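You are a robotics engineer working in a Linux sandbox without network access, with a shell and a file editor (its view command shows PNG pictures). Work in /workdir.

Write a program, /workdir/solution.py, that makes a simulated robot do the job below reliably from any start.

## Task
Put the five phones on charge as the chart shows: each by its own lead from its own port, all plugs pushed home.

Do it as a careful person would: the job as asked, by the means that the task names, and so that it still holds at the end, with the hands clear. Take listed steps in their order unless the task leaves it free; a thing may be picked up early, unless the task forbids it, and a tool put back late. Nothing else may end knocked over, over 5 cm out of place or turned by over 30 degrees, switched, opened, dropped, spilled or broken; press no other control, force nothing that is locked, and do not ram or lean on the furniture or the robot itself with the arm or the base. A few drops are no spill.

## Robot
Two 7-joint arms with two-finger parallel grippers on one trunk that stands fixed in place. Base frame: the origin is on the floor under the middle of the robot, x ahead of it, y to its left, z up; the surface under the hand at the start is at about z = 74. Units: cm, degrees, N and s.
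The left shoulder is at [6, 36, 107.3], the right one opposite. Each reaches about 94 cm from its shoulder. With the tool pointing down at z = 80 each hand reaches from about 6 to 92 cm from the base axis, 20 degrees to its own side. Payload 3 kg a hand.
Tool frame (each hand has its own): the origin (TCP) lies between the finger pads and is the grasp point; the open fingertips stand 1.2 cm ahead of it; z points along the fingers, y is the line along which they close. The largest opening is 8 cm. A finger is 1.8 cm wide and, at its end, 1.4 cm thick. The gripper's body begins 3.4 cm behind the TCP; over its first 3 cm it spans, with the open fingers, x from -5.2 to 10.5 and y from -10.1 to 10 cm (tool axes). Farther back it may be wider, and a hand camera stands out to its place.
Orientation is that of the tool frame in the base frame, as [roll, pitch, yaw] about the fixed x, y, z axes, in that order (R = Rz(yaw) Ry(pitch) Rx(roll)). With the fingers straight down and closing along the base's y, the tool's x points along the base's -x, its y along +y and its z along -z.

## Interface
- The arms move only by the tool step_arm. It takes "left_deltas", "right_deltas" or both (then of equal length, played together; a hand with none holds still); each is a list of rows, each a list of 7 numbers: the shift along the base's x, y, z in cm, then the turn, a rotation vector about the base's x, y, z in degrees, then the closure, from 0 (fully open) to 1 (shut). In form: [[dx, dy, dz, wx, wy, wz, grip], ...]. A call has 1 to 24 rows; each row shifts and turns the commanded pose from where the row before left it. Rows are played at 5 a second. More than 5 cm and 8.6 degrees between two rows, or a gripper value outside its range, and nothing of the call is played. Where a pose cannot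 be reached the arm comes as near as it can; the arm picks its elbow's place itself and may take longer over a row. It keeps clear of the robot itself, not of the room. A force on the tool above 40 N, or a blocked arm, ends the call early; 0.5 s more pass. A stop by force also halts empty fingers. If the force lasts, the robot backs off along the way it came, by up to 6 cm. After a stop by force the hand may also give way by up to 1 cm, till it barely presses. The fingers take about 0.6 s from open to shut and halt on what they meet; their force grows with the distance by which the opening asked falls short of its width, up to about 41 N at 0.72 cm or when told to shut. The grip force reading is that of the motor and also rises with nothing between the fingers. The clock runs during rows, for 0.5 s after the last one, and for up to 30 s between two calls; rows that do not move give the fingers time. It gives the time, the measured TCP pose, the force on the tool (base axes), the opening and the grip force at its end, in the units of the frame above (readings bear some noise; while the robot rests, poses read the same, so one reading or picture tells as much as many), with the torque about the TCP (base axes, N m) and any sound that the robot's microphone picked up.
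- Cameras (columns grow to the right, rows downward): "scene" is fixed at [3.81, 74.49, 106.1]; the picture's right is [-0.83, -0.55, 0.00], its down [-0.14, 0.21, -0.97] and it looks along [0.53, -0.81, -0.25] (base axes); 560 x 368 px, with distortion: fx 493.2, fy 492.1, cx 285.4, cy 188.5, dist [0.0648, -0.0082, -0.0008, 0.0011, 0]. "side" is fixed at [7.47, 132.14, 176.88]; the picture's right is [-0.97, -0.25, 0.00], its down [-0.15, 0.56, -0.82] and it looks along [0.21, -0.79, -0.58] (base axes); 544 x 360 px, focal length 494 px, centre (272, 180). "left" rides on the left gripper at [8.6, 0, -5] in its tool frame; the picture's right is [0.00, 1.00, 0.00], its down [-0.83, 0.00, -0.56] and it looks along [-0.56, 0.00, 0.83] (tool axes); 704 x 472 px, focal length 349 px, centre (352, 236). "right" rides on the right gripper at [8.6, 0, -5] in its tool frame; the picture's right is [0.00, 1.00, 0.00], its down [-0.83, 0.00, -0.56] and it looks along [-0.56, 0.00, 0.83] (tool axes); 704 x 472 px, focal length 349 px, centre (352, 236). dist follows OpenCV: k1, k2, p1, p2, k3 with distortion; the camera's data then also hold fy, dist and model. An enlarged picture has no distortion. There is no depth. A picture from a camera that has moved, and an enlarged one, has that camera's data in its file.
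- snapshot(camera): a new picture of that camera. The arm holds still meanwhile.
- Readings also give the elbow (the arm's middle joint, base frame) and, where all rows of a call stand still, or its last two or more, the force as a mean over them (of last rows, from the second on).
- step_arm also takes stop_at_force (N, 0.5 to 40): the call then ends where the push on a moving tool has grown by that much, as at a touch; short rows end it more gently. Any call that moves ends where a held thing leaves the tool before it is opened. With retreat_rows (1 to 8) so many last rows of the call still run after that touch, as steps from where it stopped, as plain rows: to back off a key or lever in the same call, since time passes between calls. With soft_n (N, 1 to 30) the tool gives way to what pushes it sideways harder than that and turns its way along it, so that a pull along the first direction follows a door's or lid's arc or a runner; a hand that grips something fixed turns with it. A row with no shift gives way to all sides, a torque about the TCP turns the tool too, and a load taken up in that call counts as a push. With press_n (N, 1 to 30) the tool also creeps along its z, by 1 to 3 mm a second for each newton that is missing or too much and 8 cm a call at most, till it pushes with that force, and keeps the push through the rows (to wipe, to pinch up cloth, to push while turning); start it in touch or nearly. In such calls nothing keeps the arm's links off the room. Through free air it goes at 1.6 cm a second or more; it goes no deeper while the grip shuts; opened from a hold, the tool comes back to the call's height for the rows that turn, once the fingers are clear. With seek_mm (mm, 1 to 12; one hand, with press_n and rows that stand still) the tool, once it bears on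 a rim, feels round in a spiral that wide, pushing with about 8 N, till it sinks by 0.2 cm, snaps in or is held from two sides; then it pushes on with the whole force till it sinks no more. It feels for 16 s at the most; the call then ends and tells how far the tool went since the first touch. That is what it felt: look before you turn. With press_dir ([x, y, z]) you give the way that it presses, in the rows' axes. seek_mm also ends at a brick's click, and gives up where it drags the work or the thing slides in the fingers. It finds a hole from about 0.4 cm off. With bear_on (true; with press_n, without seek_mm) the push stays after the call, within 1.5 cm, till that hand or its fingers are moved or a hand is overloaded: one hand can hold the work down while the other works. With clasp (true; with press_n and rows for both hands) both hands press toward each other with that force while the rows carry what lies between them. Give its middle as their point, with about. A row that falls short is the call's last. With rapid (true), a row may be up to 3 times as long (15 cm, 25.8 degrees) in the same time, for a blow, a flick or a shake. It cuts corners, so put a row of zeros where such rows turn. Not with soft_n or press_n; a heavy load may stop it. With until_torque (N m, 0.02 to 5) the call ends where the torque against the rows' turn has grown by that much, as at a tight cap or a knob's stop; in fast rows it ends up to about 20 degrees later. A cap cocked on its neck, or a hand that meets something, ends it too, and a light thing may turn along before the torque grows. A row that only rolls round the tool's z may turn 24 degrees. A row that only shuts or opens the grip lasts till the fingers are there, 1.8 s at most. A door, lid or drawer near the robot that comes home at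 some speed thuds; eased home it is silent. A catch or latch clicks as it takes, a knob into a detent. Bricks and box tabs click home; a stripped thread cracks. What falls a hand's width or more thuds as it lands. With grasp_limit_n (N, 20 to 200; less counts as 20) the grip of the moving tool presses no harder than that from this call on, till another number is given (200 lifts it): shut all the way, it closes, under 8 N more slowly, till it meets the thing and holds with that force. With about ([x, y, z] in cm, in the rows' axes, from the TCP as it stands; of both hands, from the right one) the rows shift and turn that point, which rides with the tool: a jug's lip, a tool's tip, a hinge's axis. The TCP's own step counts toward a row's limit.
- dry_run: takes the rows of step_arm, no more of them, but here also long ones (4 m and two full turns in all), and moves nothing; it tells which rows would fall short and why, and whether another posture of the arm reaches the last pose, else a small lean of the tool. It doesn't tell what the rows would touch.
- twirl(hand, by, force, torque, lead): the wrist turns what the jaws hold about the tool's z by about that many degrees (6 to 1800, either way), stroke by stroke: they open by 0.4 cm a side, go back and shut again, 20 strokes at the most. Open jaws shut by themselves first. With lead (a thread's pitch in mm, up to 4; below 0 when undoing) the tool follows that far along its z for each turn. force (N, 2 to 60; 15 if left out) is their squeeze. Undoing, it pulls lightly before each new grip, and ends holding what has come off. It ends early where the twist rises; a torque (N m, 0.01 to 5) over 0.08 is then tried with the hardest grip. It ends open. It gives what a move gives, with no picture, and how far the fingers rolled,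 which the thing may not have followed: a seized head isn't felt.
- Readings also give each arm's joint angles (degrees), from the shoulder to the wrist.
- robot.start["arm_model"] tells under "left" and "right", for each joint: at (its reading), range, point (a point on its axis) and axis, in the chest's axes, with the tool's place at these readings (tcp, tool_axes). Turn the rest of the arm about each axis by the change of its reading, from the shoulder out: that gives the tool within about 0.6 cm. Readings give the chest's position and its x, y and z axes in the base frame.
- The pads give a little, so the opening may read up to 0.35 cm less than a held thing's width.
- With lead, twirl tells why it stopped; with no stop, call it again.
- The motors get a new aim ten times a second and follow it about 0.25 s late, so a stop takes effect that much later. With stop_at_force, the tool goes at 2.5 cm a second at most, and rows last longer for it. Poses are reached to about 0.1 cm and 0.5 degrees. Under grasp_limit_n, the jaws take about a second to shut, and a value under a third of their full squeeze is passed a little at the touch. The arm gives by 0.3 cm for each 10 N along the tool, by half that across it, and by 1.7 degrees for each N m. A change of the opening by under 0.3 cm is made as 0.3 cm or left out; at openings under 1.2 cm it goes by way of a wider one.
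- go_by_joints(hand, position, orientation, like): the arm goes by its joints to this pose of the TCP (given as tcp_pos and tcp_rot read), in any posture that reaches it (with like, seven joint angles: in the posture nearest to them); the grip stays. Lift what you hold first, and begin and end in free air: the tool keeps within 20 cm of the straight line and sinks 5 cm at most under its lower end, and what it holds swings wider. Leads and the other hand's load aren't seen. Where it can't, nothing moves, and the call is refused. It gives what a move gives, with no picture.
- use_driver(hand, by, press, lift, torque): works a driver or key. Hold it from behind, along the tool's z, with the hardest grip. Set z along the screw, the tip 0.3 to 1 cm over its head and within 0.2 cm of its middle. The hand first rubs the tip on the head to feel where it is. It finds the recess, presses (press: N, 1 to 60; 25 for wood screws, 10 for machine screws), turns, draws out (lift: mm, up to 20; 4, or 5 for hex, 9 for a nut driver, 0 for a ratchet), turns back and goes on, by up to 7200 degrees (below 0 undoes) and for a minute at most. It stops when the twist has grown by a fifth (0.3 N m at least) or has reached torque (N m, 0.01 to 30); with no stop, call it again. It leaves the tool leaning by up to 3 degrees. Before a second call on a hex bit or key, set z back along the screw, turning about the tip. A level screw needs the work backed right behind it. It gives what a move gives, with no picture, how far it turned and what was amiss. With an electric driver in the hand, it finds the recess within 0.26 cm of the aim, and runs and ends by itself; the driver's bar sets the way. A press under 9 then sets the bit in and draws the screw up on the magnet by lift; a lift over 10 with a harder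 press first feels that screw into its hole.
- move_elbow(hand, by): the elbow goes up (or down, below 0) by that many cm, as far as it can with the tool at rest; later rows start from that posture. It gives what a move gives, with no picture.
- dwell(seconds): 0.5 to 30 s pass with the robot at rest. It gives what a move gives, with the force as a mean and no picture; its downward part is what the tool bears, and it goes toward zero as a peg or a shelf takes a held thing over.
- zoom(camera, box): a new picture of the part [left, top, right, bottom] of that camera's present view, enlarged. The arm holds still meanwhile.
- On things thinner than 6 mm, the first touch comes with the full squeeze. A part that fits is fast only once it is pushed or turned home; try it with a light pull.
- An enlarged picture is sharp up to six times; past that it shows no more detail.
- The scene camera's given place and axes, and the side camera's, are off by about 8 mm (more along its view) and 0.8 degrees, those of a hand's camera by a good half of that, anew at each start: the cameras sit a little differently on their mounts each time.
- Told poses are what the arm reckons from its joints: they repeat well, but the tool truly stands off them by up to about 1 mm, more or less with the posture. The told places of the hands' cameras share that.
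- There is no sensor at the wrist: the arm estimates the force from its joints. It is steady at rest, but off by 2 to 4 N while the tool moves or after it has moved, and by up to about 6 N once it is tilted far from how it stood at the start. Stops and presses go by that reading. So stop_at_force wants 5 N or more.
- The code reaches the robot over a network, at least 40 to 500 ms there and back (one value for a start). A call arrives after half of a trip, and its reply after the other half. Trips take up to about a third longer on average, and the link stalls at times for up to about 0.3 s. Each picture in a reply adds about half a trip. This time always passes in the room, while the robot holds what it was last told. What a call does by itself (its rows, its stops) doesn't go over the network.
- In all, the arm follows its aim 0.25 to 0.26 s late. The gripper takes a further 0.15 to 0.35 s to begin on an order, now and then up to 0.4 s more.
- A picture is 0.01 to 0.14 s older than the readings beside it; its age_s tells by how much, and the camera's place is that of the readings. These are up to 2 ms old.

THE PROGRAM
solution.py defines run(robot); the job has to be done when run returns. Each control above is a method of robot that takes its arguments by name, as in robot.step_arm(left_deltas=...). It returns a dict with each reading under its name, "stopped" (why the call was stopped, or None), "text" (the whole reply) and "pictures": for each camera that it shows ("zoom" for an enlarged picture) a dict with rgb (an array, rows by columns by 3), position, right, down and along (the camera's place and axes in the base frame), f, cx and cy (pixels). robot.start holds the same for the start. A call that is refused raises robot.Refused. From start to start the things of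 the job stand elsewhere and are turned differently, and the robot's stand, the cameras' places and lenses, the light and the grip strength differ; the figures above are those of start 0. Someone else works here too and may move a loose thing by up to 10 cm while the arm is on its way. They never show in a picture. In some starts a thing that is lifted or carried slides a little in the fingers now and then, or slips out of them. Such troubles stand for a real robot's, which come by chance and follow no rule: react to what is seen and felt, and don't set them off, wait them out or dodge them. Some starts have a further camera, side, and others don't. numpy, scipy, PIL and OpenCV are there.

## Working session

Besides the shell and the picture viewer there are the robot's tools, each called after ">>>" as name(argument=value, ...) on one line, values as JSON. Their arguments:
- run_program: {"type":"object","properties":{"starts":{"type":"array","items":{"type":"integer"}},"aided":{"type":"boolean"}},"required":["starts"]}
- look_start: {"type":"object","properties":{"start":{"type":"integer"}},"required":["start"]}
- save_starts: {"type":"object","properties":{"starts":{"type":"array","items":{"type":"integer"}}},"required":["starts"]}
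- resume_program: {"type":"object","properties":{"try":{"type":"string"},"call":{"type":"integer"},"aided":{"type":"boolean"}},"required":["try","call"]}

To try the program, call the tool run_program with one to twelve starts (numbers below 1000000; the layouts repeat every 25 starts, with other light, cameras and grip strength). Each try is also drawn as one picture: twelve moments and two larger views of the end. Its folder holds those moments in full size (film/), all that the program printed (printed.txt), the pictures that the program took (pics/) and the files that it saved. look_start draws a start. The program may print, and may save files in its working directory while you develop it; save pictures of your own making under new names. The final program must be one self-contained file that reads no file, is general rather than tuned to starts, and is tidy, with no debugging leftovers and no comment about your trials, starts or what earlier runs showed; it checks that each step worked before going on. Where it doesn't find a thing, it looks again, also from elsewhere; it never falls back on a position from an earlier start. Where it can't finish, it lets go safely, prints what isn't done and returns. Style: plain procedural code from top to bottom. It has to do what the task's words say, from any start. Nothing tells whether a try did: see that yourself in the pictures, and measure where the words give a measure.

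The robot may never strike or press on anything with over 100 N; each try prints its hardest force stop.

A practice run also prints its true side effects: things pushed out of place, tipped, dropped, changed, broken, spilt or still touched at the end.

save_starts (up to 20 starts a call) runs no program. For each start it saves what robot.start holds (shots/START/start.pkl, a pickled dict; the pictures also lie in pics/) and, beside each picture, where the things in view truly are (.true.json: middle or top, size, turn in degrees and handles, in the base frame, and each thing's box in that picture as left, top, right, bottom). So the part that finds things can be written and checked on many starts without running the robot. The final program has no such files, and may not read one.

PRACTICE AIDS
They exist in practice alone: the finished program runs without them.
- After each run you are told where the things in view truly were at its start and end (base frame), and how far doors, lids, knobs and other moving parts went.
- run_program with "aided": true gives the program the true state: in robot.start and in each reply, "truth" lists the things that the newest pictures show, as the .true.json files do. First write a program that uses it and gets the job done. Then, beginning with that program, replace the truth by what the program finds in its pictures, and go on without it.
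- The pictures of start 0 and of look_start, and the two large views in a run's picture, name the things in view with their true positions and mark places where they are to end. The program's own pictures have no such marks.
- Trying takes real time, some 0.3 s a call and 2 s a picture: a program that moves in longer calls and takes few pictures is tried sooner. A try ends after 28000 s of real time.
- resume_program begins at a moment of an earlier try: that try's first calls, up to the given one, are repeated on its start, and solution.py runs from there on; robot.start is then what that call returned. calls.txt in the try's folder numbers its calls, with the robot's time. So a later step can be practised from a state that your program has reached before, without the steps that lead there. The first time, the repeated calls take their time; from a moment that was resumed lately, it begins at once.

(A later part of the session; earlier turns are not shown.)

```bash
cd /workdir && ls && cat src/a_head.py && cat src/c_fixed.py
```

```text
an1.py
an2.py
an3.py
base.py
geo.py
mont.py
pics
pk.py
runs
shots
solution.py
src
start0
view
"""Puts five phones on charge as the chart shows. Units: cm, degrees, N; base frame."""
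import cv2
import numpy as np
from scipy.ndimage import map_coordinates
from scipy.optimize import linear_sum_assignment
from scipy.spatial.transform import Rotation

HANDS = ("left", "right")
SIDE = {"left": 1, "right": -1}
UP = np.array([0.0, 0.0, 1.0])

# The robot's hand, in its tool frame.
CAMERA_AT = np.array([8.6, 0.0, -5.0])
TIP = 1.2
FULL_OPENING = 8.0
PAD_DEPTH, PAD_EDGE_DEPTH, PAD_EDGE_DROP = 10.12, 9.6, 3.18

# The things of the job.
TABLE = 74.0
SOCKET_Z = TABLE + 3.2
PHONE_TOP = TABLE + 3.9
CHARGER_TOP = TABLE + 5.4
PORT_PITCH = 3.6
CABLE = 0.38
BODY = 2.4
PLUGS = {"flat": dict(width=1.6, height=0.9, nose=0.9, hole=(1.34, 0.58), rim=0.06),
         "oval": dict(width=1.3, height=0.8, nose=0.7, hole=(0.98, 0.40), rim=0.06)}

# Colours as (lightness, red against green, blue against yellow), in log ratios to the table top.
LEAD_TONES = {"blue": (0.04, -0.26, 0.60), "pink": (0.18, 0.28, 0.11), "white": (0.38, -0.04, 0.12),
              "orange": (-0.23, 0.55, -0.95), "green": (-0.09, -0.58, 0.23)}
PHONE_TONES = {"red": (-0.7, 0.99, -0.53), "teal": (-0.55, -0.95, 0.59), "yellow": (-0.35, 0.14, -1.31),
               "purple": (-0.55, 0.30, 0.67), "grey": (-0.13, -0.06, 0.17)}


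# ---------------------------------------------------------------- geometry

def heading(yaw):
    return np.array([np.cos(np.radians(yaw)), np.sin(np.radians(yaw)), 0.0])


def bearing(vector):
    return float(np.degrees(np.arctan2(vector[1], vector[0])))


def wrap(angle):
    return (angle + 180.0) % 360.0 - 180.0


def turned(yaw=0.0, pitch=0.0, roll=0.0):
    """Rotation of a thing whose x points along yaw and rises by pitch."""
    return Rotation.from_euler("xyz", [roll, -pitch, yaw], degrees=True)


def hand_turn(yaw=0.0, pitch=0.0, roll=0.0):
    """Tool rotation with the fingers down and the camera looking along yaw, turned as in turned()."""
    return turned(yaw, pitch, roll) * Rotation.from_euler("xyz", [180, 0, 180], degrees=True)


def camera_over(place, pitch=-34.0):
    """Tool pose that puts the hand's camera at place; by default it looks straight down."""
    turn = hand_turn(0.0, pitch)
    return np.asarray(place, float) - turn.apply(CAMERA_AT), turn


def project(pic, points):
    offset = np.asarray(points, float) - pic["position"]
    depth = np.maximum(offset @ pic["along"], 1e-3)
    return np.stack([pic["cx"] + pic["f"] * (offset @ pic["right"]) / depth,
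                     pic["cy"] + pic["f"] * (offset @ pic["down"]) / depth], -1)


def sample(image, pixels):
    """Image values at the given [column, row] places; nan outside the picture."""
    flat = np.asarray(pixels, np.float32).reshape(-1, 2)
    rows = np.zeros((-(-len(flat) // 1024) * 1024, 2), np.float32)
    rows[:len(flat)] = flat
    values = cv2.remap(image.astype(np.float32), rows.reshape(-1, 1024, 2), None, cv2.INTER_LINEAR,
                       borderMode=cv2.BORDER_CONSTANT, borderValue=(np.nan,) * 4)
    return values.reshape(len(rows), -1)[:len(flat)].reshape(np.shape(pixels)[:-1] + image.shape[2:])


def grid_points(xs, ys, z):
    x, y = np.meshgrid(xs, ys, indexing="ij")
    return np.dstack([x, y, np.full_like(x, z)])


def tones(rgb, table_rgb):
    ratio = np.log((np.asarray(rgb, np.float32) + 4) / (np.asarray(table_rgb, np.float32) + 4))
    red, green, blue = ratio[..., 0], ratio[..., 1], ratio[..., 2]
    return np.stack([(red + green + blue) / 3, red - green, blue - (red + green) / 2], -1)


def ramp(value, low, high):
    return np.clip((value - low) / (high - low), 0.0, 1.0)


def hue_share(tone, wanted, spread=22.0):
    """How much of the wanted colour a pixel holds: 0 for the table or another hue, 1 for all of it."""
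    strength = np.hypot(tone[..., 1], tone[..., 2]) / np.hypot(wanted[1], wanted[2])
    off = wrap(np.degrees(np.arctan2(tone[..., 2], tone[..., 1]) - np.arctan2(wanted[2], wanted[1])))
    return np.nan_to_num(np.minimum(strength, 1.0) * ramp(np.abs(off), spread + 6, spread - 6))


def table_colour(pic):
    """Colour of the table top in a picture that shows mostly table in its middle."""
    return np.median(pic["rgb"][90:330, 100:600].reshape(-1, 3), axis=0)


# ---------------------------------------------------------------- cameras, phones, charger and chart

def pad_corner(pic, inward):
    """Slopes of the rays to a finger pad's innermost point and to the edge at its tip, or None."""
    light = cv2.GaussianBlur(pic["rgb"].astype(np.float32).max(2), (0, 0), 1.5)
    dark, bright = np.percentile(light, [8, 70])
    pad = cv2.morphologyEx((light < dark + 0.4 * (bright - dark)).astype(np.uint8), cv2.MORPH_OPEN,
                           np.ones((15, 15), np.uint8))
    count, labels, stats, _ = cv2.connectedComponentsWithStats(pad)
    if count < 2:
        return None
    pad = labels == 1 + np.argmax(stats[1:, cv2.CC_STAT_AREA])
    top = np.argmax(pad.any(1))
    columns = np.nonzero(pad[top:top + int(0.13 * pic["f"])].any(0))[0]
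    inner = columns.max() if inward > 0 else columns.min()
    span = (inner - inward * np.linspace(0.05, 0.09, 20) * pic["f"]).astype(int)
    if top < 3 or not 3 < inner < pad.shape[1] - 4 or span.min() < 0 or span.max() >= pad.shape[1]:
        return None
    edge = np.median(np.argmax(pad[:, span], axis=0))
    return (inner - pic["cx"]) / pic["f"], (edge - pic["cy"]) / pic["f"]


def mount_error(first, second):
    """Where a hand camera truly sits (right, down, along, roll), from pictures of its two open pads."""
    a, b = pad_corner(first, 1), pad_corner(second, -1)
    if a is None or b is None:
        return None
    depth = FULL_OPENING / (b[0] - a[0])
    along = PAD_DEPTH - depth
    error = np.array([-depth * (a[0] + b[0]) / 2, PAD_EDGE_DROP - (PAD_EDGE_DEPTH - along) * (a[1] + b[1]) / 2,
                      along, (a[1] - b[1]) / (b[0] - a[0] + 0.14)])
    error[0] += error[3] * 3.9
    return error if np.abs(error[:3]).max() < 1.3 and abs(error[3]) < 0.03 else None


def case_template(step):
    """Weights that answer to the near end of a phone's case seen from above; anchored at its socket."""
    x, y = np.meshgrid(np.arange(-1.0, 6.0, step), np.arange(-4.4, 4.41, step), indexing="ij")
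    ahead, aside = 1.0 - x, np.abs(y) - 2.5
    outside = np.hypot(np.maximum(ahead, 0), np.maximum(aside, 0)) + np.minimum(np.maximum(ahead, aside), 0) - 1.0
    parts = []
    for part in (x < 0.9, (x > 1.5) & (y > 0), (x > 1.5) & (y < 0)):
        ring = part & (outside < 0.0) & (outside > -0.4)
        flank = part & (((outside > 0.25) & (outside < 0.7)) | ((outside < -0.65) & (outside > -1.1)))
        parts.append((ring / ring.sum() - flank / flank.sum()).astype(np.float32))
    return parts, (int(round(4.4 / step)), int(round(1.0 / step)))


def find_phones(pics):
    """Rough socket place of each phone that the pictures from above show, by its case's colour."""
    step = 0.1
    xs, ys = np.arange(35.0, 92.0, step), np.arange(-70.0, 70.0, step)
    parts, anchor = case_template(step)
    found = {}
    for pic in pics:
        tone = tones(sample(pic["rgb"], project(pic, grid_points(xs, ys, PHONE_TOP - 0.1))), pic["table"])
        for name, wanted in PHONE_TONES.items():
            if name == "grey":
                neutral = ramp(np.hypot(tone[..., 1] - wanted[1], tone[..., 2] - wanted[2]), 0.2, 0.08)
                share = np.nan_to_num(neutral * ramp(tone[..., 0], -0.8, -0.25))
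            else:
                share = ramp(hue_share(tone, wanted, 16.0), 0.35, 0.8)
            answers = np.array([cv2.filter2D(share.astype(np.float32), -1, part, anchor=anchor) for part in parts])
            score = (answers.min(0) + answers.mean(0)) / 2
            i, j = np.unravel_index(score.argmax(), score.shape)
            if score[i, j] > max(0.25, found.get(name, (0.0,))[0]):
                found[name] = (float(score[i, j]), np.array([xs[i], ys[j], SOCKET_Z]))
    return {name: place for name, (_, place) in found.items()}


def find_ports(pic, front, middle):
    """Rough places of the charger's five ports, from left to right, in a picture of its face; or None."""
    step = 0.05
    xs, ys = front + np.arange(-5.0, 5.0, step), middle + np.arange(-14.0, 14.0, step)
    light = np.log(pic["rgb"].astype(np.float32).mean(2) + 4)
    level = {rise: np.nan_to_num(sample(light, project(pic, grid_points(xs, ys, SOCKET_Z + rise))))
             for rise in (-0.9, -0.5, -0.15, 0.15, 0.5)}
    inside = cv2.dilate(cv2.blur(np.maximum(level[-0.15], level[0.15]), (5, 1)), np.ones((1, 15), np.uint8))
    beside = cv2.blur((level[-0.15] + level[0.15]) / 2, (5, 1))
    around = [cv2.blur(level[rise], (21, 1)) for rise in (-0.9, -0.5, 0.5)]
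    darker = np.min(around + [np.roll(beside, 19, 1), np.roll(beside, -19, 1)], axis=0) - inside
    darker = np.clip(darker, -0.1, 0.3)
    best = (0.05, None)
    for yaw in np.arange(-12.0, 12.1, 1.0):
        offsets = np.outer(PORT_PITCH * np.arange(2, -3, -1), heading(yaw + 90))
        score = np.mean([np.roll(darker, -np.round(o[:2] / step).astype(int), (0, 1)) for o in offsets], axis=0)
        score = cv2.GaussianBlur(score, (0, 0), 1.5)
        i, j = np.unravel_index(score.argmax(), score.shape)
        if score[i, j] > best[0]:
            best = (score[i, j], np.array([xs[i], ys[j], SOCKET_Z]) + offsets)
    return best[1]


def face_view(pic, socket, reach, step):
    """The plane of a socket's face as an image: rows run upward, columns to the left."""
    across = np.arange(-reach[0], reach[0] + step / 2, step)
    upward = np.arange(-reach[1], reach[1] + step / 2, step)
    points = socket["place"] + across[None, :, None] * heading(socket["yaw"] + 90) + upward[:, None, None] * UP
    return project(pic, points), across, upward


def sight_socket(pic, socket, search, hidden=None):
    """Point of the socket's face at which the picture shows its hole, and how clear that is."""
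    step = 0.01
    size = PLUGS[socket["kind"]]
    half = np.array(size["hole"]) / 2
    pixels, across, upward = face_view(pic, socket, half + size["rim"] + search + 0.05, step)
    face = cv2.GaussianBlur(np.log(sample(pic["rgb"], pixels) + 12), (0, 0), 1.2)
    if hidden is not None:
        face[~(sample(hidden, pixels) < 0.01)] = np.nan
    edges = []
    for axis, window in ((1, (1, int(1.5 * half[1] / step))), (0, (int(1.5 * half[0] / step), 1))):
        slope = cv2.blur(np.nan_to_num(np.gradient(face, axis=axis)), window)
        edges.append(np.sqrt(np.linalg.norm(slope, axis=2) + 1e-4))
    sides = []
    for axis, edge, reach in ((1, edges[0], half[0]), (0, edges[1], half[1])):
        for sign in (-1, 1):
            sides.append(sum(np.roll(edge, sign * int(round(r / step)), axis) for r in (reach, reach + size["rim"])))
    score = np.mean(sides, axis=0) + 0.5 * np.min(sides, axis=0)
    inner = np.ix_(np.abs(upward) <= search, np.abs(across) <= search)
    score = cv2.GaussianBlur(score, (0, 0), 1.0)[inner]
    i, j = np.unravel_index(score.argmax(), score.shape)
    point = socket["place"] + across[inner[1][0, j]] * heading(socket["yaw"] + 90) + upward[inner[0][i, 0]] * UP
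    return point, float(score[i, j] / np.median(score))


def at_height(pic, point, z):
    """The point of the camera's ray through point that lies at height z."""
    ray = point - pic["position"]
    return pic["position"] + ray * (z - pic["position"][2]) / ray[2]


def port_boxes(tone):
    """The chart's five dark port labels, top row first, as (middle, half of the long side) in pixels."""
    light = cv2.GaussianBlur(tone[..., 0], (0, 0), 0.8)
    paper = cv2.morphologyEx(light, cv2.MORPH_CLOSE, np.ones((45, 45), np.uint8))
    dark = (light < paper - 0.6) & (np.hypot(tone[..., 1], tone[..., 2]) < 0.45)
    boxes = []
    for outline in cv2.findContours(dark.astype(np.uint8), cv2.RETR_LIST, cv2.CHAIN_APPROX_SIMPLE)[0]:
        middle, (a, b), angle = cv2.minAreaRect(outline)
        if a < b:
            a, b, angle = b, a, angle + 90
        axis = heading(angle)[:2] * np.sign(heading(angle)[0])
        if 40 < a < 160 and 1.8 < a / max(b, 1) < 3.6 and axis[0] > 0.9 and cv2.contourArea(outline) > 0.8 * a * b:
            boxes.append((np.array(middle), axis * a / 2))
    for middle, half in boxes:
        column = [box for box in boxes if abs(box[0][0] - middle[0]) < 1.2 * half[0]
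                  and abs(box[0][1] - middle[1]) < 3.2 * half[0]]
        if len(column) == 5:
            return sorted(column, key=lambda box: -box[0][1])
    return None


def read_chart(pic):
    """(lead, phone) for ports 1 to 5, from the colours drawn in each row of the chart; or None."""
    tone = tones(pic["rgb"], pic["table"])
    boxes = port_boxes(tone)
    if boxes is None:
        return None
    columns = []
    for palette, plain, start, end in ((LEAD_TONES, "white", 1.1, 4.0), (PHONE_TONES, "grey", 4.5, 6.5)):
        names = list(palette)
        shares = np.zeros((5, 5))
        for row, (middle, half) in enumerate(boxes):
            along, across = np.meshgrid(np.linspace(start, end, 90), np.linspace(-0.4, 0.4, 25))
            band = sample(tone, middle - along[..., None] * half + across[..., None] * [-half[1], half[0]])
            shares[row] = [0.0 if name == plain else np.mean(hue_share(band, palette[name]) > 0.55) for name in names]
        rows, chosen = linear_sum_assignment(-shares)
        if np.sort(shares[rows, chosen])[1] < 0.04:
            return None
        columns.append([names[k] for k in chosen])
    return list(zip(*columns))
```

```bash
cd /workdir && cat base.py && cat geo.py && cat solution.py | tail -80 && cat an3.py
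```

```text
import numpy as np, cv2, pickle
from scipy.spatial.transform import Rotation as Rot

class Rig: pass
G = Rig()

def pose(hand):
    r = G.last
    return np.array(r[hand+'_tcp_pos'], float), Rot.from_euler('xyz', r[hand+'_tcp_rot'], degrees=True)

def down(yaw=0., pitch=0.):
    return Rot.from_euler('z', yaw, degrees=True)*Rot.from_euler('y', -pitch, degrees=True)*Rot.from_euler('xyz',[180,0,180],degrees=True)

def step(hand, rows, **kw):
    rows=[[float(v) for v in r] for r in rows]
    G.last = G.robot.step_arm(**{hand+'_deltas': rows}, **kw)
    return G.last

def move(hand, p, R=None, grip=None, speed=4., turn=8., **kw):
    p0, R0 = pose(hand)
    if R is None: R = R0
    if grip is None: grip = G.grip[hand]
    G.grip[hand]=grip
    d = np.array(p)-p0; w=(R*R0.inv()).as_rotvec(degrees=True)
    n = max(1,int(np.ceil(max(np.linalg.norm(d)/speed, np.linalg.norm(w)/turn))))
    rows=[list(d/n)+list(w/n)+[grip]]*n
    for i in range(0,n,24):
        r=step(hand, rows[i:i+24], **kw)
        if r['stopped']: print('stopped',r['stopped']); break
    return r

def keep(name, pic):
    pickle.dump(pic, open(name+'.pkl','wb'))
    cv2.imwrite(name+'.png', pic['rgb'][:,:,::-1])

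def snap(cam, name):
    r=G.robot.snapshot(camera=cam); keep(name, r['pictures'][cam]); return r['pictures'][cam]

def zoom(cam, box, name):
    r=G.robot.zoom(camera=cam, box=[int(b) for b in box]); keep(name, r['pictures']['zoom']); return r['pictures']['zoom']

def project(pic, P):
    d=np.asarray(P,float)-pic['position']
    z=d@pic['along']
    return np.stack([pic['cx']+pic['f']*(d@pic['right'])/z, pic['cy']+pic['f']*(d@pic['down'])/z],-1)

def init(robot):
    G.robot=robot; G.last=robot.start; G.grip={'left':0.,'right':0.}
def show(tag,h='left'):
    r=G.last
    print(tag, r['t'], r[h+'_tcp_pos'], r[h+'_tcp_rot'], 'F',r[h+'_force'],'w',r[h+'_gripper_width'],r[h+'_gripper_force'],r['stopped'], {k:v for k,v in r.items() if not k.startswith(('left','right','chest')) and k not in('t','text','truth','pictures','stopped')})
def truth(name, quiet=False):
    r=G.robot.snapshot(camera='scene')
    for t in r['truth']:
        if name in t['name'] and 'plug' in t['name']:
            if not quiet: print('   ',t['name'],t['centre'],t['yaw'],t['tilt'],t['foot_top_z'])
            out=t
    return out
def move2(goals, speed=4.5, turn=8.):
    D={}
    for h,(p,R) in goals.items():
        p0,R0=pose(h); D[h]=(np.array(p)-p0,(R*R0.inv()).as_rotvec(degrees=True))
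    n=max(max(1,int(np.ceil(max(np.linalg.norm(d)/speed,np.linalg.norm(w)/turn)))) for d,w in D.values())
    for i in range(0,n,24):
        k=min(24,n-i)
        G.last=G.robot.step_arm(**{h+'_deltas':[[float(v) for v in list(d/n)+list(w/n)+[G.grip[h]]]]*k for h,(d,w) in D.items()})
        if G.last['stopped']: print(G.last['stopped'])
def keep(name, pic, r=None):
    pic=dict(pic); pic['reading']={k:v for k,v in (r or {}).items() if k not in('pictures','text')}
    pickle.dump(pic, open(name+'.pkl','wb'))
def snap(cam, name):
    r=G.robot.snapshot(camera=cam); keep(name, r['pictures'][cam], r); G.truth=r.get('truth'); return r['pictures'][cam]
def zoom(cam, box, name):
    r=G.robot.zoom(camera=cam, box=[int(b) for b in box]); keep(name, r['pictures']['zoom'], r); return r['pictures']['zoom']
def campose(cam, R):
    return np.array(cam)-R.apply([8.6,0,-5]), R
import numpy as np, pickle, cv2
def L(f): return pickle.load(open(f,'rb'))
def ray(p,u,v):
    d=p['along']+p['right']*(u-p['cx'])/p['f']+p['down']*(v-p['cy'])/p['f']; return d/np.linalg.norm(d)
def tri(obs):
    A=np.zeros((3,3));b=np.zeros(3)
    for p,u,v in obs:
        d=ray(p,u,v); M=np.eye(3)-np.outer(d,d); A+=M; b+=M@p['position']
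    return np.linalg.solve(A,b)
def onz(p,u,v,z):
    d=ray(p,u,v); return p['position']+d*(z-p['position'][2])/d[2]
def onx(p,u,v,x):
    d=ray(p,u,v); return p['position']+d*(x-p['position'][0])/d[0]
def project(pic, P):
    d=np.asarray(P,float)-pic['position']
    z=d@pic['along']
    return np.stack([pic['cx']+pic['f']*(d@pic['right'])/z, pic['cy']+pic['f']*(d@pic['down'])/z],-1)
np.set_printoptions(precision=2,suppress=True,linewidth=160)
    rows=[list(d/n)+list(w/n)+[grip]]*n
    for i in range(0,n,24):
        r=step(hand, rows[i:i+24], **kw)
        if r['stopped']: print('stopped',r['stopped']); break
    return r

def keep(name, pic):
    pickle.dump(pic, open(name+'.pkl','wb'))
    cv2.imwrite(name+'.png', pic['rgb'][:,:,::-1])

def snap(cam, name):
    r=G.robot.snapshot(camera=cam); keep(name, r['pictures'][cam]); return r['pictures'][cam]

def zoom(cam, box, name):
    r=G.robot.zoom(camera=cam, box=[int(b) for b in box]); keep(name, r['pictures']['zoom']); return r['pictures']['zoom']

def project(pic, P):
    d=np.asarray(P,float)-pic['position']
    z=d@pic['along']
    return np.stack([pic['cx']+pic['f']*(d@pic['right'])/z, pic['cy']+pic['f']*(d@pic['down'])/z],-1)

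def init(robot):
    G.robot=robot; G.last=robot.start; G.grip={'left':0.,'right':0.}
def show(tag,h='left'):
    r=G.last
    print(tag, r['t'], r[h+'_tcp_pos'], r[h+'_tcp_rot'], 'F',r[h+'_force'],'w',r[h+'_gripper_width'],r[h+'_gripper_force'],r['stopped'], {k:v for k,v in r.items() if not k.startswith(('left','right','chest')) and k not in('t','text','truth','pictures','stopped')})
def truth(name, quiet=False):
    r=G.robot.snapshot(camera='scene')
    for t in r['truth']:
        if name in t['name'] and 'plug' in t['name']:
            if not quiet: print('   ',t['name'],t['centre'],t['yaw'],t['tilt'],t['foot_top_z'])
            out=t
    return out
def move2(goals, speed=4.5, turn=8.):
    D={}
    for h,(p,R) in goals.items():
        p0,R0=pose(h); D[h]=(np.array(p)-p0,(R*R0.inv()).as_rotvec(degrees=True))
    n=max(max(1,int(np.ceil(max(np.linalg.norm(d)/speed,np.linalg.norm(w)/turn)))) for d,w in D.values())
    for i in range(0,n,24):
        k=min(24,n-i)
        G.last=G.robot.step_arm(**{h+'_deltas':[[float(v) for v in list(d/n)+list(w/n)+[G.grip[h]]]]*k for h,(d,w) in D.items()})
        if G.last['stopped']: print(G.last['stopped'])
def keep(name, pic, r=None):
    pic=dict(pic); pic['reading']={k:v for k,v in (r or {}).items() if k not in('pictures','text')}
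    pickle.dump(pic, open(name+'.pkl','wb'))
def snap(cam, name):
    r=G.robot.snapshot(camera=cam); keep(name, r['pictures'][cam], r); G.truth=r.get('truth'); return r['pictures'][cam]
def zoom(cam, box, name):
    r=G.robot.zoom(camera=cam, box=[int(b) for b in box]); keep(name, r['pictures']['zoom'], r); return r['pictures']['zoom']
def campose(cam, R):
    return np.array(cam)-R.apply([8.6,0,-5]), R
def run(robot):
    import time; t0=time.time()
    init(robot)
    off=dict(teal=0,red=8.4,yellow=-34.8,purple=-43.2,grey=-51.6)
    T={t['name']:t for t in robot.start['truth']}
    ph=[n for n in T if 'phone' in n][0]; c=T[ph]['centre']; fx=c[0]-7.3; y0=c[1]-off[ph.split()[0]]-14.9
    print('front',fx,y0,{k:(v['f'],v.get('dist'),v['rgb'].shape) for k,v in robot.start['pictures'].items()})
    V=down(0,-34)
    move2({'left':campose([48,24,117],V),'right':campose([48,-20,117],V)})
    snap('left','first_left'); snap('right','first_right')
    move2({'left':campose([fx-12,y0+18,110],V),'right':campose([fx-12,y0-30,110],V)})
    snap('left','over_left'); snap('right','over_right')
    move2({'left':([fx-14,y0+19,82],down(0,0)),'right':([fx-14,y0-28,82],down(0,0))})
    for h in ('left','right'):
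        snap(h,'low_'+h)
        zoom(h,[130,330,280,430],'fa_'+h); zoom(h,[424,330,574,430],'fb_'+h)
    move2({'left':([fx-5,y0+19,85],down(0,20)),'right':([fx-5,y0-28,85],down(0,20))})
    snap('left','ph_left'); snap('right','ph_right')
    move('left',[fx-5,y0-3,86],down(0,20)); snap('left','ch_left')
    move('left',[fx-8,y0-3,100],down(0,15)); snap('left','chart_left')
    for h,name in (('left','white oval plug'),('right','white flat plug'),('left','pink flat plug'),('right','green oval plug')):
        if name not in T: continue
        o='left' if h=='right' else 'right'
        c=np.array(T[name]['centre'])
        move2({o:([fx-10,y0+(40 if o=='left' else -50),100],down())})
        move(h,*campose(c+[0,0,19],V)); p=snap(h,'plug_'+name.replace(' ','_'))
        u,v=project(p,c); zoom(h,[u-120,v-80,u+120,v+80],'plugz_'+name.replace(' ','_'))
        p0,_=pose(h); move(h,p0+[0,0,10])
    print(time.time()-t0)
exec(open('src/a_head.py').read()); exec(open('src/c_fixed.py').read())
import glob,pickle,time
np.set_printoptions(precision=2,suppress=True,linewidth=200)
L=lambda f: pickle.load(open(f,'rb'))
def fix(p,e):
    p=dict(p); p['position']=p['position']+e[0]*p['right']+e[1]*p['down']+e[2]*p['along']
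    p['right'],p['down']=p['right']+e[3]*p['down'],p['down']-e[3]*p['right']; return p
Y=dict(red=23.3,teal=14.9,yellow=-19.9,purple=-28.3,grey=-36.7)
for D in sorted(glob.glob('runs/007_start*')):
    fx,y0=[float(v) for v in open(D+'/printed.txt').read().split()[1:3]]
    E={h:mount_error(L(f'{D}/fa_{h}.pkl'),L(f'{D}/fb_{h}.pkl')) for h in HANDS}
    print(D,E)
    E={h:(e if e is not None else np.zeros(4)) for h,e in E.items()}
    T={h:table_colour(L(f'{D}/over_{h}.pkl')) for h in HANDS}
    def P(n):
        h=n.split('_')[1]; p=fix(L(f'{D}/{n}.pkl'),E[h]); p['table']=T[h]; return p
    t0=time.time(); ph=find_phones([P('over_left'),P('over_right')])
    print('  ',{n:(p[:2]-[fx,y0+Y[n]]) for n,p in ph.items()},round(time.time()-t0,1))
    ports=find_ports(P('ch_left'),fx,y0-2.5); print('   ports',None if ports is None else (ports[[0,4],:2]-[fx,y0]).ravel(), read_chart(P('chart_left')))
    out=[]
    for n in Y:
        p=P('ph_left' if Y[n]>0 else 'ph_right'); s=dict(place=np.array([fx,y0+Y[n],77.2]),yaw=0,kind='oval')
        q,c=sight_socket(p,s,0.6); out.append(np.r_[(q-s['place'])[1:],c])
    print('   ',*out)
```

View /workdir/start0/pics/000_side.png

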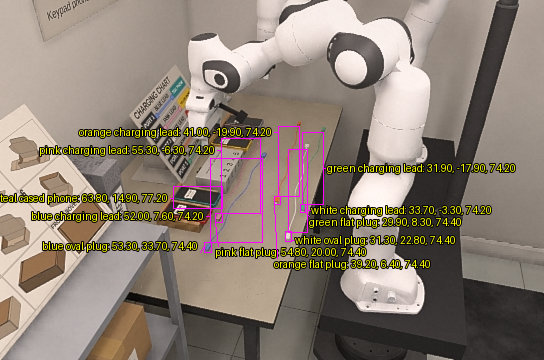

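```bash
cd /workdir && cat pk.py && cat mont.py && ls runs/ && ls runs/007_start101/ && python3 pk.py view/a.png 2 1.0 runs/007_start101/over_left.pkl runs/007_start101/over_right.pkl runs/007_start812/over_left.pkl runs/007_start812/over_right.pkl runs/007_start1015/over_left.pkl runs/007_start1015/over_right.pkl
```

```text
import sys,pickle,cv2
from mont import mont
out,cols,sc=sys.argv[1],int(sys.argv[2]),float(sys.argv[3])
ims=[]
for f in sys.argv[4:]:
    im=pickle.load(open(f,'rb'))['rgb'][:,:,::-1].copy(); cv2.putText(im,f[-34:-4],(4,16),0,0.5,(0,0,255),1); ims.append(im)
cv2.imwrite(out,mont(ims,cols,sc))
import sys, pickle, numpy as np, cv2
def mont(ims, cols, scale=1):
    h=max(i.shape[0] for i in ims); w=max(i.shape[1] for i in ims)
    rows=(len(ims)+cols-1)//cols
    M=np.zeros((rows*h,cols*w,3),np.uint8)
    for k,i in enumerate(ims):
        M[(k//cols)*h:(k//cols)*h+i.shape[0],(k%cols)*w:(k%cols)*w+i.shape[1]]=i
    if scale!=1: M=cv2.resize(M,None,fx=scale,fy=scale,interpolation=cv2.INTER_AREA if scale<1 else cv2.INTER_CUBIC)
    return M
if __name__=='__main__':
    out=sys.argv[1]; cols=int(sys.argv[2]); sc=float(sys.argv[3])
    ims=[cv2.imread(f) for f in sys.argv[4:]]
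    cv2.imwrite(out,mont(ims,cols,sc))
003_start0
004_start0
005_start0
006_start0
007_start101
007_start1015
007_start1121
007_start1224
007_start202
007_start303
007_start404
007_start506
007_start608
007_start710
007_start812
007_start913
calls.txt
ch_left.pkl
chart_left.pkl
fa_left.pkl
fa_right.pkl
fb_left.pkl
fb_right.pkl
film
film.png
first_left.pkl
first_right.pkl
low_left.pkl
low_right.pkl
over_left.pkl
over_right.pkl
ph_left.pkl
ph_right.pkl
pics
plug_green_oval_plug.pkl
plug_pink_flat_plug.pkl
plug_white_flat_plug.pkl
plug_white_oval_plug.pkl
plugz_green_oval_plug.pkl
plugz_pink_flat_plug.pkl
plugz_white_flat_plug.pkl
plugz_white_oval_plug.pkl
printed.txt
solution.py
```

View /workdir/view/a.png

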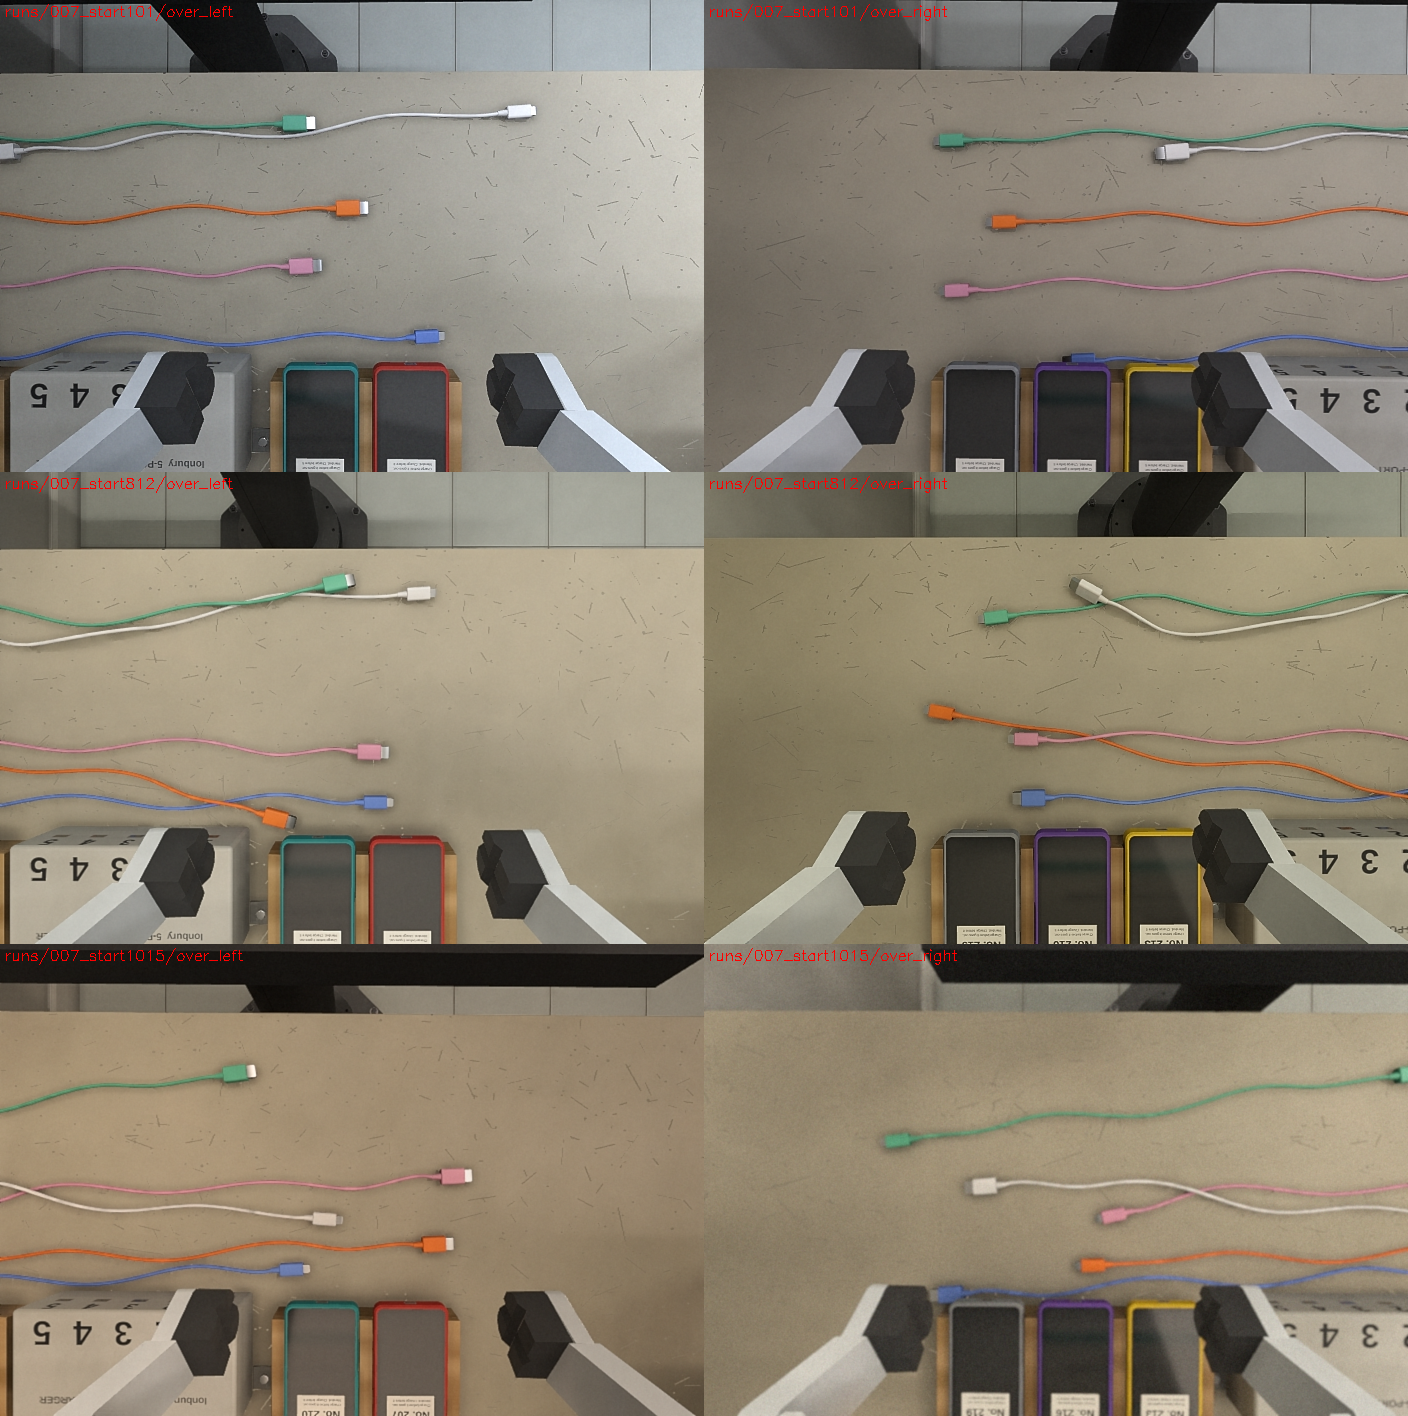

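```bash
cd /workdir && cat > lay.py <<'EOF'
import json,glob,numpy as np
off=dict(teal=0,red=8.4,yellow=-34.8,purple=-43.2,grey=-51.6)
for s in range(25):
    T={}
    for f in glob.glob(f'shots/{s}/pics/*.true.json'):
        j=json.load(open(f)); j=j if isinstance(j,list) else j.get('things',j.get('truth'))
        for t in j: T[t['name']]=t
    ph=[n for n in T if 'phone' in n][0]; c=T[ph]['centre']; fx=c[0]-7.3; y0=c[1]-off[ph.split()[0]]-14.9
    o=f'{s:2d} f{fx:5.1f} y{y0:5.1f} '
    for col in ('blue','pink','white','orange','green'):
        for k in ('flat','oval'):
            t=T.get(f'{col} {k} plug')
            o+=(col[0] if k=='flat' else ' ')+(f"({t['centre'][0]-fx:5.1f},{t['centre'][1]-y0:3.0f})" if t else '(    ?    )')
        o+=' '
    print(o)
EOF
python3 lay.py; cat runs/006_start0/solution.py | sed -n '/^def run/,$p' | head -70
```

```text
 0 f 56.5 y  0.0 b( -5.8,-19) ( -3.2, 34) p( -1.7, 20) ( -0.7,-32) w(-20.3,-30) (-25.2, 23) o(-17.3,  6) (-13.6,-46) g(-26.6,  8) (-24.3,-44) 
 1 f 56.5 y 10.0 b(  0.7,-27) ( -1.8, 25) p( -9.0, 13) ( -6.4,-40) w(-20.6,-18) (-24.6, 34) o(-14.9, 17) (-13.4,-35) g(-23.5, 12) (-21.5,-40) 
 2 f 51.5 y  5.0 b( -2.8,-18) (-14.3, 34) p( -7.0, 18) ( -4.2,-35) w(-14.7,-29) (-15.3, 23) o(-16.9, 15) (-11.6,-37) g(-22.3, 22) (-20.9,-31) 
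 3 f 56.5 y 10.0 b(-14.3,-22) (-14.6, 29) p( -0.8, 16) ( -5.8,-36) w(-21.9,-22) (-11.4, 29) o( -5.5, 23) ( -7.4,-30) g(-25.3, 13) (-22.7,-40) 
 4 f 61.5 y  5.0 b(-11.5,-23) ( -7.2, 30) p( -9.9,  8) ( -2.3,-44) w( -8.0,-40) (-19.9, 11) o( -0.5, 21) (-11.2,-30) g(-21.8, 18) (-24.2,-34) 
 5 f 61.5 y 10.0 b( -6.5,-25) (-13.7, 26) p(-10.2, 17) ( -8.2,-35) w(-22.3,-29) (-17.4, 23) o( -6.2, 10) (-17.2,-41) g(-17.5, 11) (-13.5,-41) 
 6 f 56.5 y  5.0 b(-10.6,-28) (-16.5, 24) p( -5.7, 14) (-12.8,-38) w( -6.1,-21) (-16.7, 31) o( -5.4, 20) (-18.1,-31) g(-25.0,  3) (-11.5,-48) 
 7 f 66.5 y -5.0 b( -7.3,-29) (-10.1, 23) p( -8.3, 15) (-12.8,-37) w(-23.1,-21) (-17.1, 31) o(-20.2, 24) (-18.5,-28) g(-14.5, 23) (-22.8,-29) 
 8 f 61.5 y 15.0 b(-11.4,-24) ( -7.6, 28) p(-10.4, 17) ( -0.9,-34) w(-21.7,-26) (-22.6, 27) o(-16.4, 26) ( -5.2,-24) g(-26.1, 13) (-26.5,-40) 
 9 f 66.5 y 15.0 b(-14.5,-27) ( -8.1, 24) p(-10.6, 17) (-11.0,-36) w(-18.9,-42) (-22.1, 10) o(-16.8, 18) (-16.9,-34) g(-11.9, 26) (-22.5,-25) 
10 f 61.5 y  5.0 b( -6.6,-26) (-15.1, 26) p( -4.0, 25) (  0.7,-28) w( -5.0,-18) (-12.4, 34) o( -5.5, 15) (-11.4,-37) g(-24.3, 11) (-25.4,-41) 
11 f 66.5 y 10.0 b( -7.8,-22) ( -8.0, 28) p(-10.0, 11) ( -1.4,-40) w(-19.3,-20) (-12.7, 32) o(-16.8, 26) (-15.9,-26) g(-24.9, 10) (-26.1,-42) 
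12 f 61.5 y  0.0 b( -2.3,-32) ( -2.6, 20) p( -7.8, 20) ( -8.3,-33) w(-23.1,-26) (-24.1, 25) o( -1.0, 10) (-11.0,-41) g(-25.1, 16) (-20.6,-36) 
13 f 66.5 y  5.0 b( -6.2,-24) (-14.5, 27) p( -9.4, 21) ( -4.3,-31) w(-12.0,-38) ( -6.4, 14) o(-24.5, 25) (-17.9,-27) g(-26.9,  7) (-22.1,-45) 
14 f 61.5 y 10.0 b(-12.6,-39) ( -5.3, 13) p(-16.4, 25) ( -4.4,-26) w(-19.0,-25) (-21.1, 28) o(-18.1, 14) (-20.5,-38) g(-24.8, 12) (-23.9,-40) 
15 f 51.5 y -5.0 b(  0.4,-41) ( -2.4, 11) p(-12.1, 28) ( -7.9,-24) w(-10.8,-38) ( -7.6, 15) o( -5.1, 26) ( -2.7,-26) g(-22.5,  6) (-15.5,-46) 
16 f 61.5 y  0.0 b(-11.3,-19) ( -9.1, 34) p( -3.3, 22) ( -0.1,-30) w(-26.2,-29) (-19.9, 23) o(  0.5, 12) ( -9.7,-39) g(-16.0, 22) (-21.1,-30) 
17 f 51.5 y  0.0 b( -0.9,-21) ( -7.1, 31) p(-14.6, 28) ( -8.0,-23) w(-11.2,-39) (-20.5, 13) o( -8.4, 26) (-14.4,-26) g(-17.8, 22) (-19.4,-30) 
18 f 71.5 y  5.0 b( -3.0,-24) (-13.6, 27) p( -4.5, 19) (-11.8,-33) w(-14.3,-21) ( -8.5, 30) o( -3.9, 28) ( -6.6,-24) g(-24.3,  9) (-16.5,-43) 
19 f 51.5 y -5.0 b(-13.4,-36) (-11.5, 16) p( -3.0, 24) ( -7.3,-28) w(-20.5,-18) ( -9.6, 33) o( -3.5,  6) (-10.0,-46) g(-22.7, 13) (-21.1,-39) 
20 f 61.5 y  5.0 b(-14.7,-29) ( -6.9, 23) p( -4.1, 13) (  0.0,-39) w( -7.2,-29) (-14.2, 22) o(-16.9,  6) (-11.3,-47) g(-26.1,  8) (-22.2,-44) 
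21 f 71.5 y  0.0 b(-13.9,-18) ( -6.1, 33) p( -3.0, 14) ( -1.0,-38) w(-26.3,-30) (-24.0, 23) o(-14.2, 19) (-11.1,-33) g(-25.9,  5) (-13.3,-46) 
22 f 56.5 y  0.0 b(-12.6,-24) ( -6.8, 28) p( -3.5, 21) ( -5.0,-31) w(-10.2,-36) ( -6.7, 16) o(-19.0, 28) (-18.2,-25) g(-23.3,  8) (-19.0,-44) 
23 f 51.5 y 15.0 b( -4.2,-36) ( -5.0, 16) p( -0.1, 26) ( -7.3,-25) w(-18.1,-24) (-24.0, 29) o(-18.9, 26) (-14.1,-27) g(-24.1,  7) (-16.0,-45) 
24 f 51.5 y 10.0 b( -4.9,-26) ( -9.7, 26) p( -5.5, 22) ( -8.6,-30) w(-19.8,-28) (-25.2, 24) o( -4.3,  5) (-11.9,-46) g(-15.7, 17) (-23.3,-33) 
def run(robot):
    import time; t0=time.time()
    init(robot)
    move('right',[40,-40,95],down())
    move('left',[54.6,20,80],down(0),grip=1); show('above')
    move('left',[54.6,20,76.6]); show('low')
    step('left',[[0,0,-0.2,0,0,0,1]]*5,stop_at_force=5); show('touch')
    step('left',[[0,0,-0.1,0,0,0,1]]*2); show('press')
    for i in range(3):
        step('left',[[-0.5,0,0,0,0,0,1]]*4); show('drag'); t=truth('pink flat')
    snap('left','a')
    p0,_=pose('left'); move('left',p0+[0,0,5],grip=0.7); show('up')
    t=truth('pink flat'); c=np.array(t['centre']); yaw=t['yaw']+90
    if c[0]>52.5: return
    d=np.array([np.cos(np.radians(yaw)),np.sin(np.radians(yaw)),0]); g=c-0.2*d
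    move('left',[g[0],g[1],81],down(yaw)); move('left',[g[0],g[1],77],down(yaw));move('left',[g[0],g[1],75.68]); show('pre')
    step('left',[[0,0,0,0,0,0,1.0]]); G.grip['left']=1; show('shut');truth('pink flat')
    if G.last['left_gripper_width']<1: return
    zoom('left',[352-90,370-60,352+90,370+60],'c1')
    p0,_=pose('left'); move('left',p0+[0,0,5])
    move('left',[48,1,81],down(0)); 
    move('left',[53,1.1,78.45],down(0)); show('front'); truth('pink flat')
    zoom('left',[352-90,390-60,352+90,390+60],'d1')
    move('left',[53.3,1.35,78.65],down(0)); show('front');print(time.time()-t0)
    r=step('left',[[0,0,0,0,0,0,1]]*10,press_n=25,seek_mm=4,press_dir=[1,0,0]); show('seek'); print(time.time()-t0)
    truth('pink flat')
    zoom('left',[352-90,390-60,352+90,390+60],'f1')
    step('left',[[0,0,0,0,0,0,0.7]]); G.grip['left']=.7; show('open')
    p0,_=pose('left'); move('left',p0+[-1,0,5]); show('up'); truth('pink')
    snap('left','g')
    move('left',[45,0,98]); snap('left','h');print(time.time()-t0)
```

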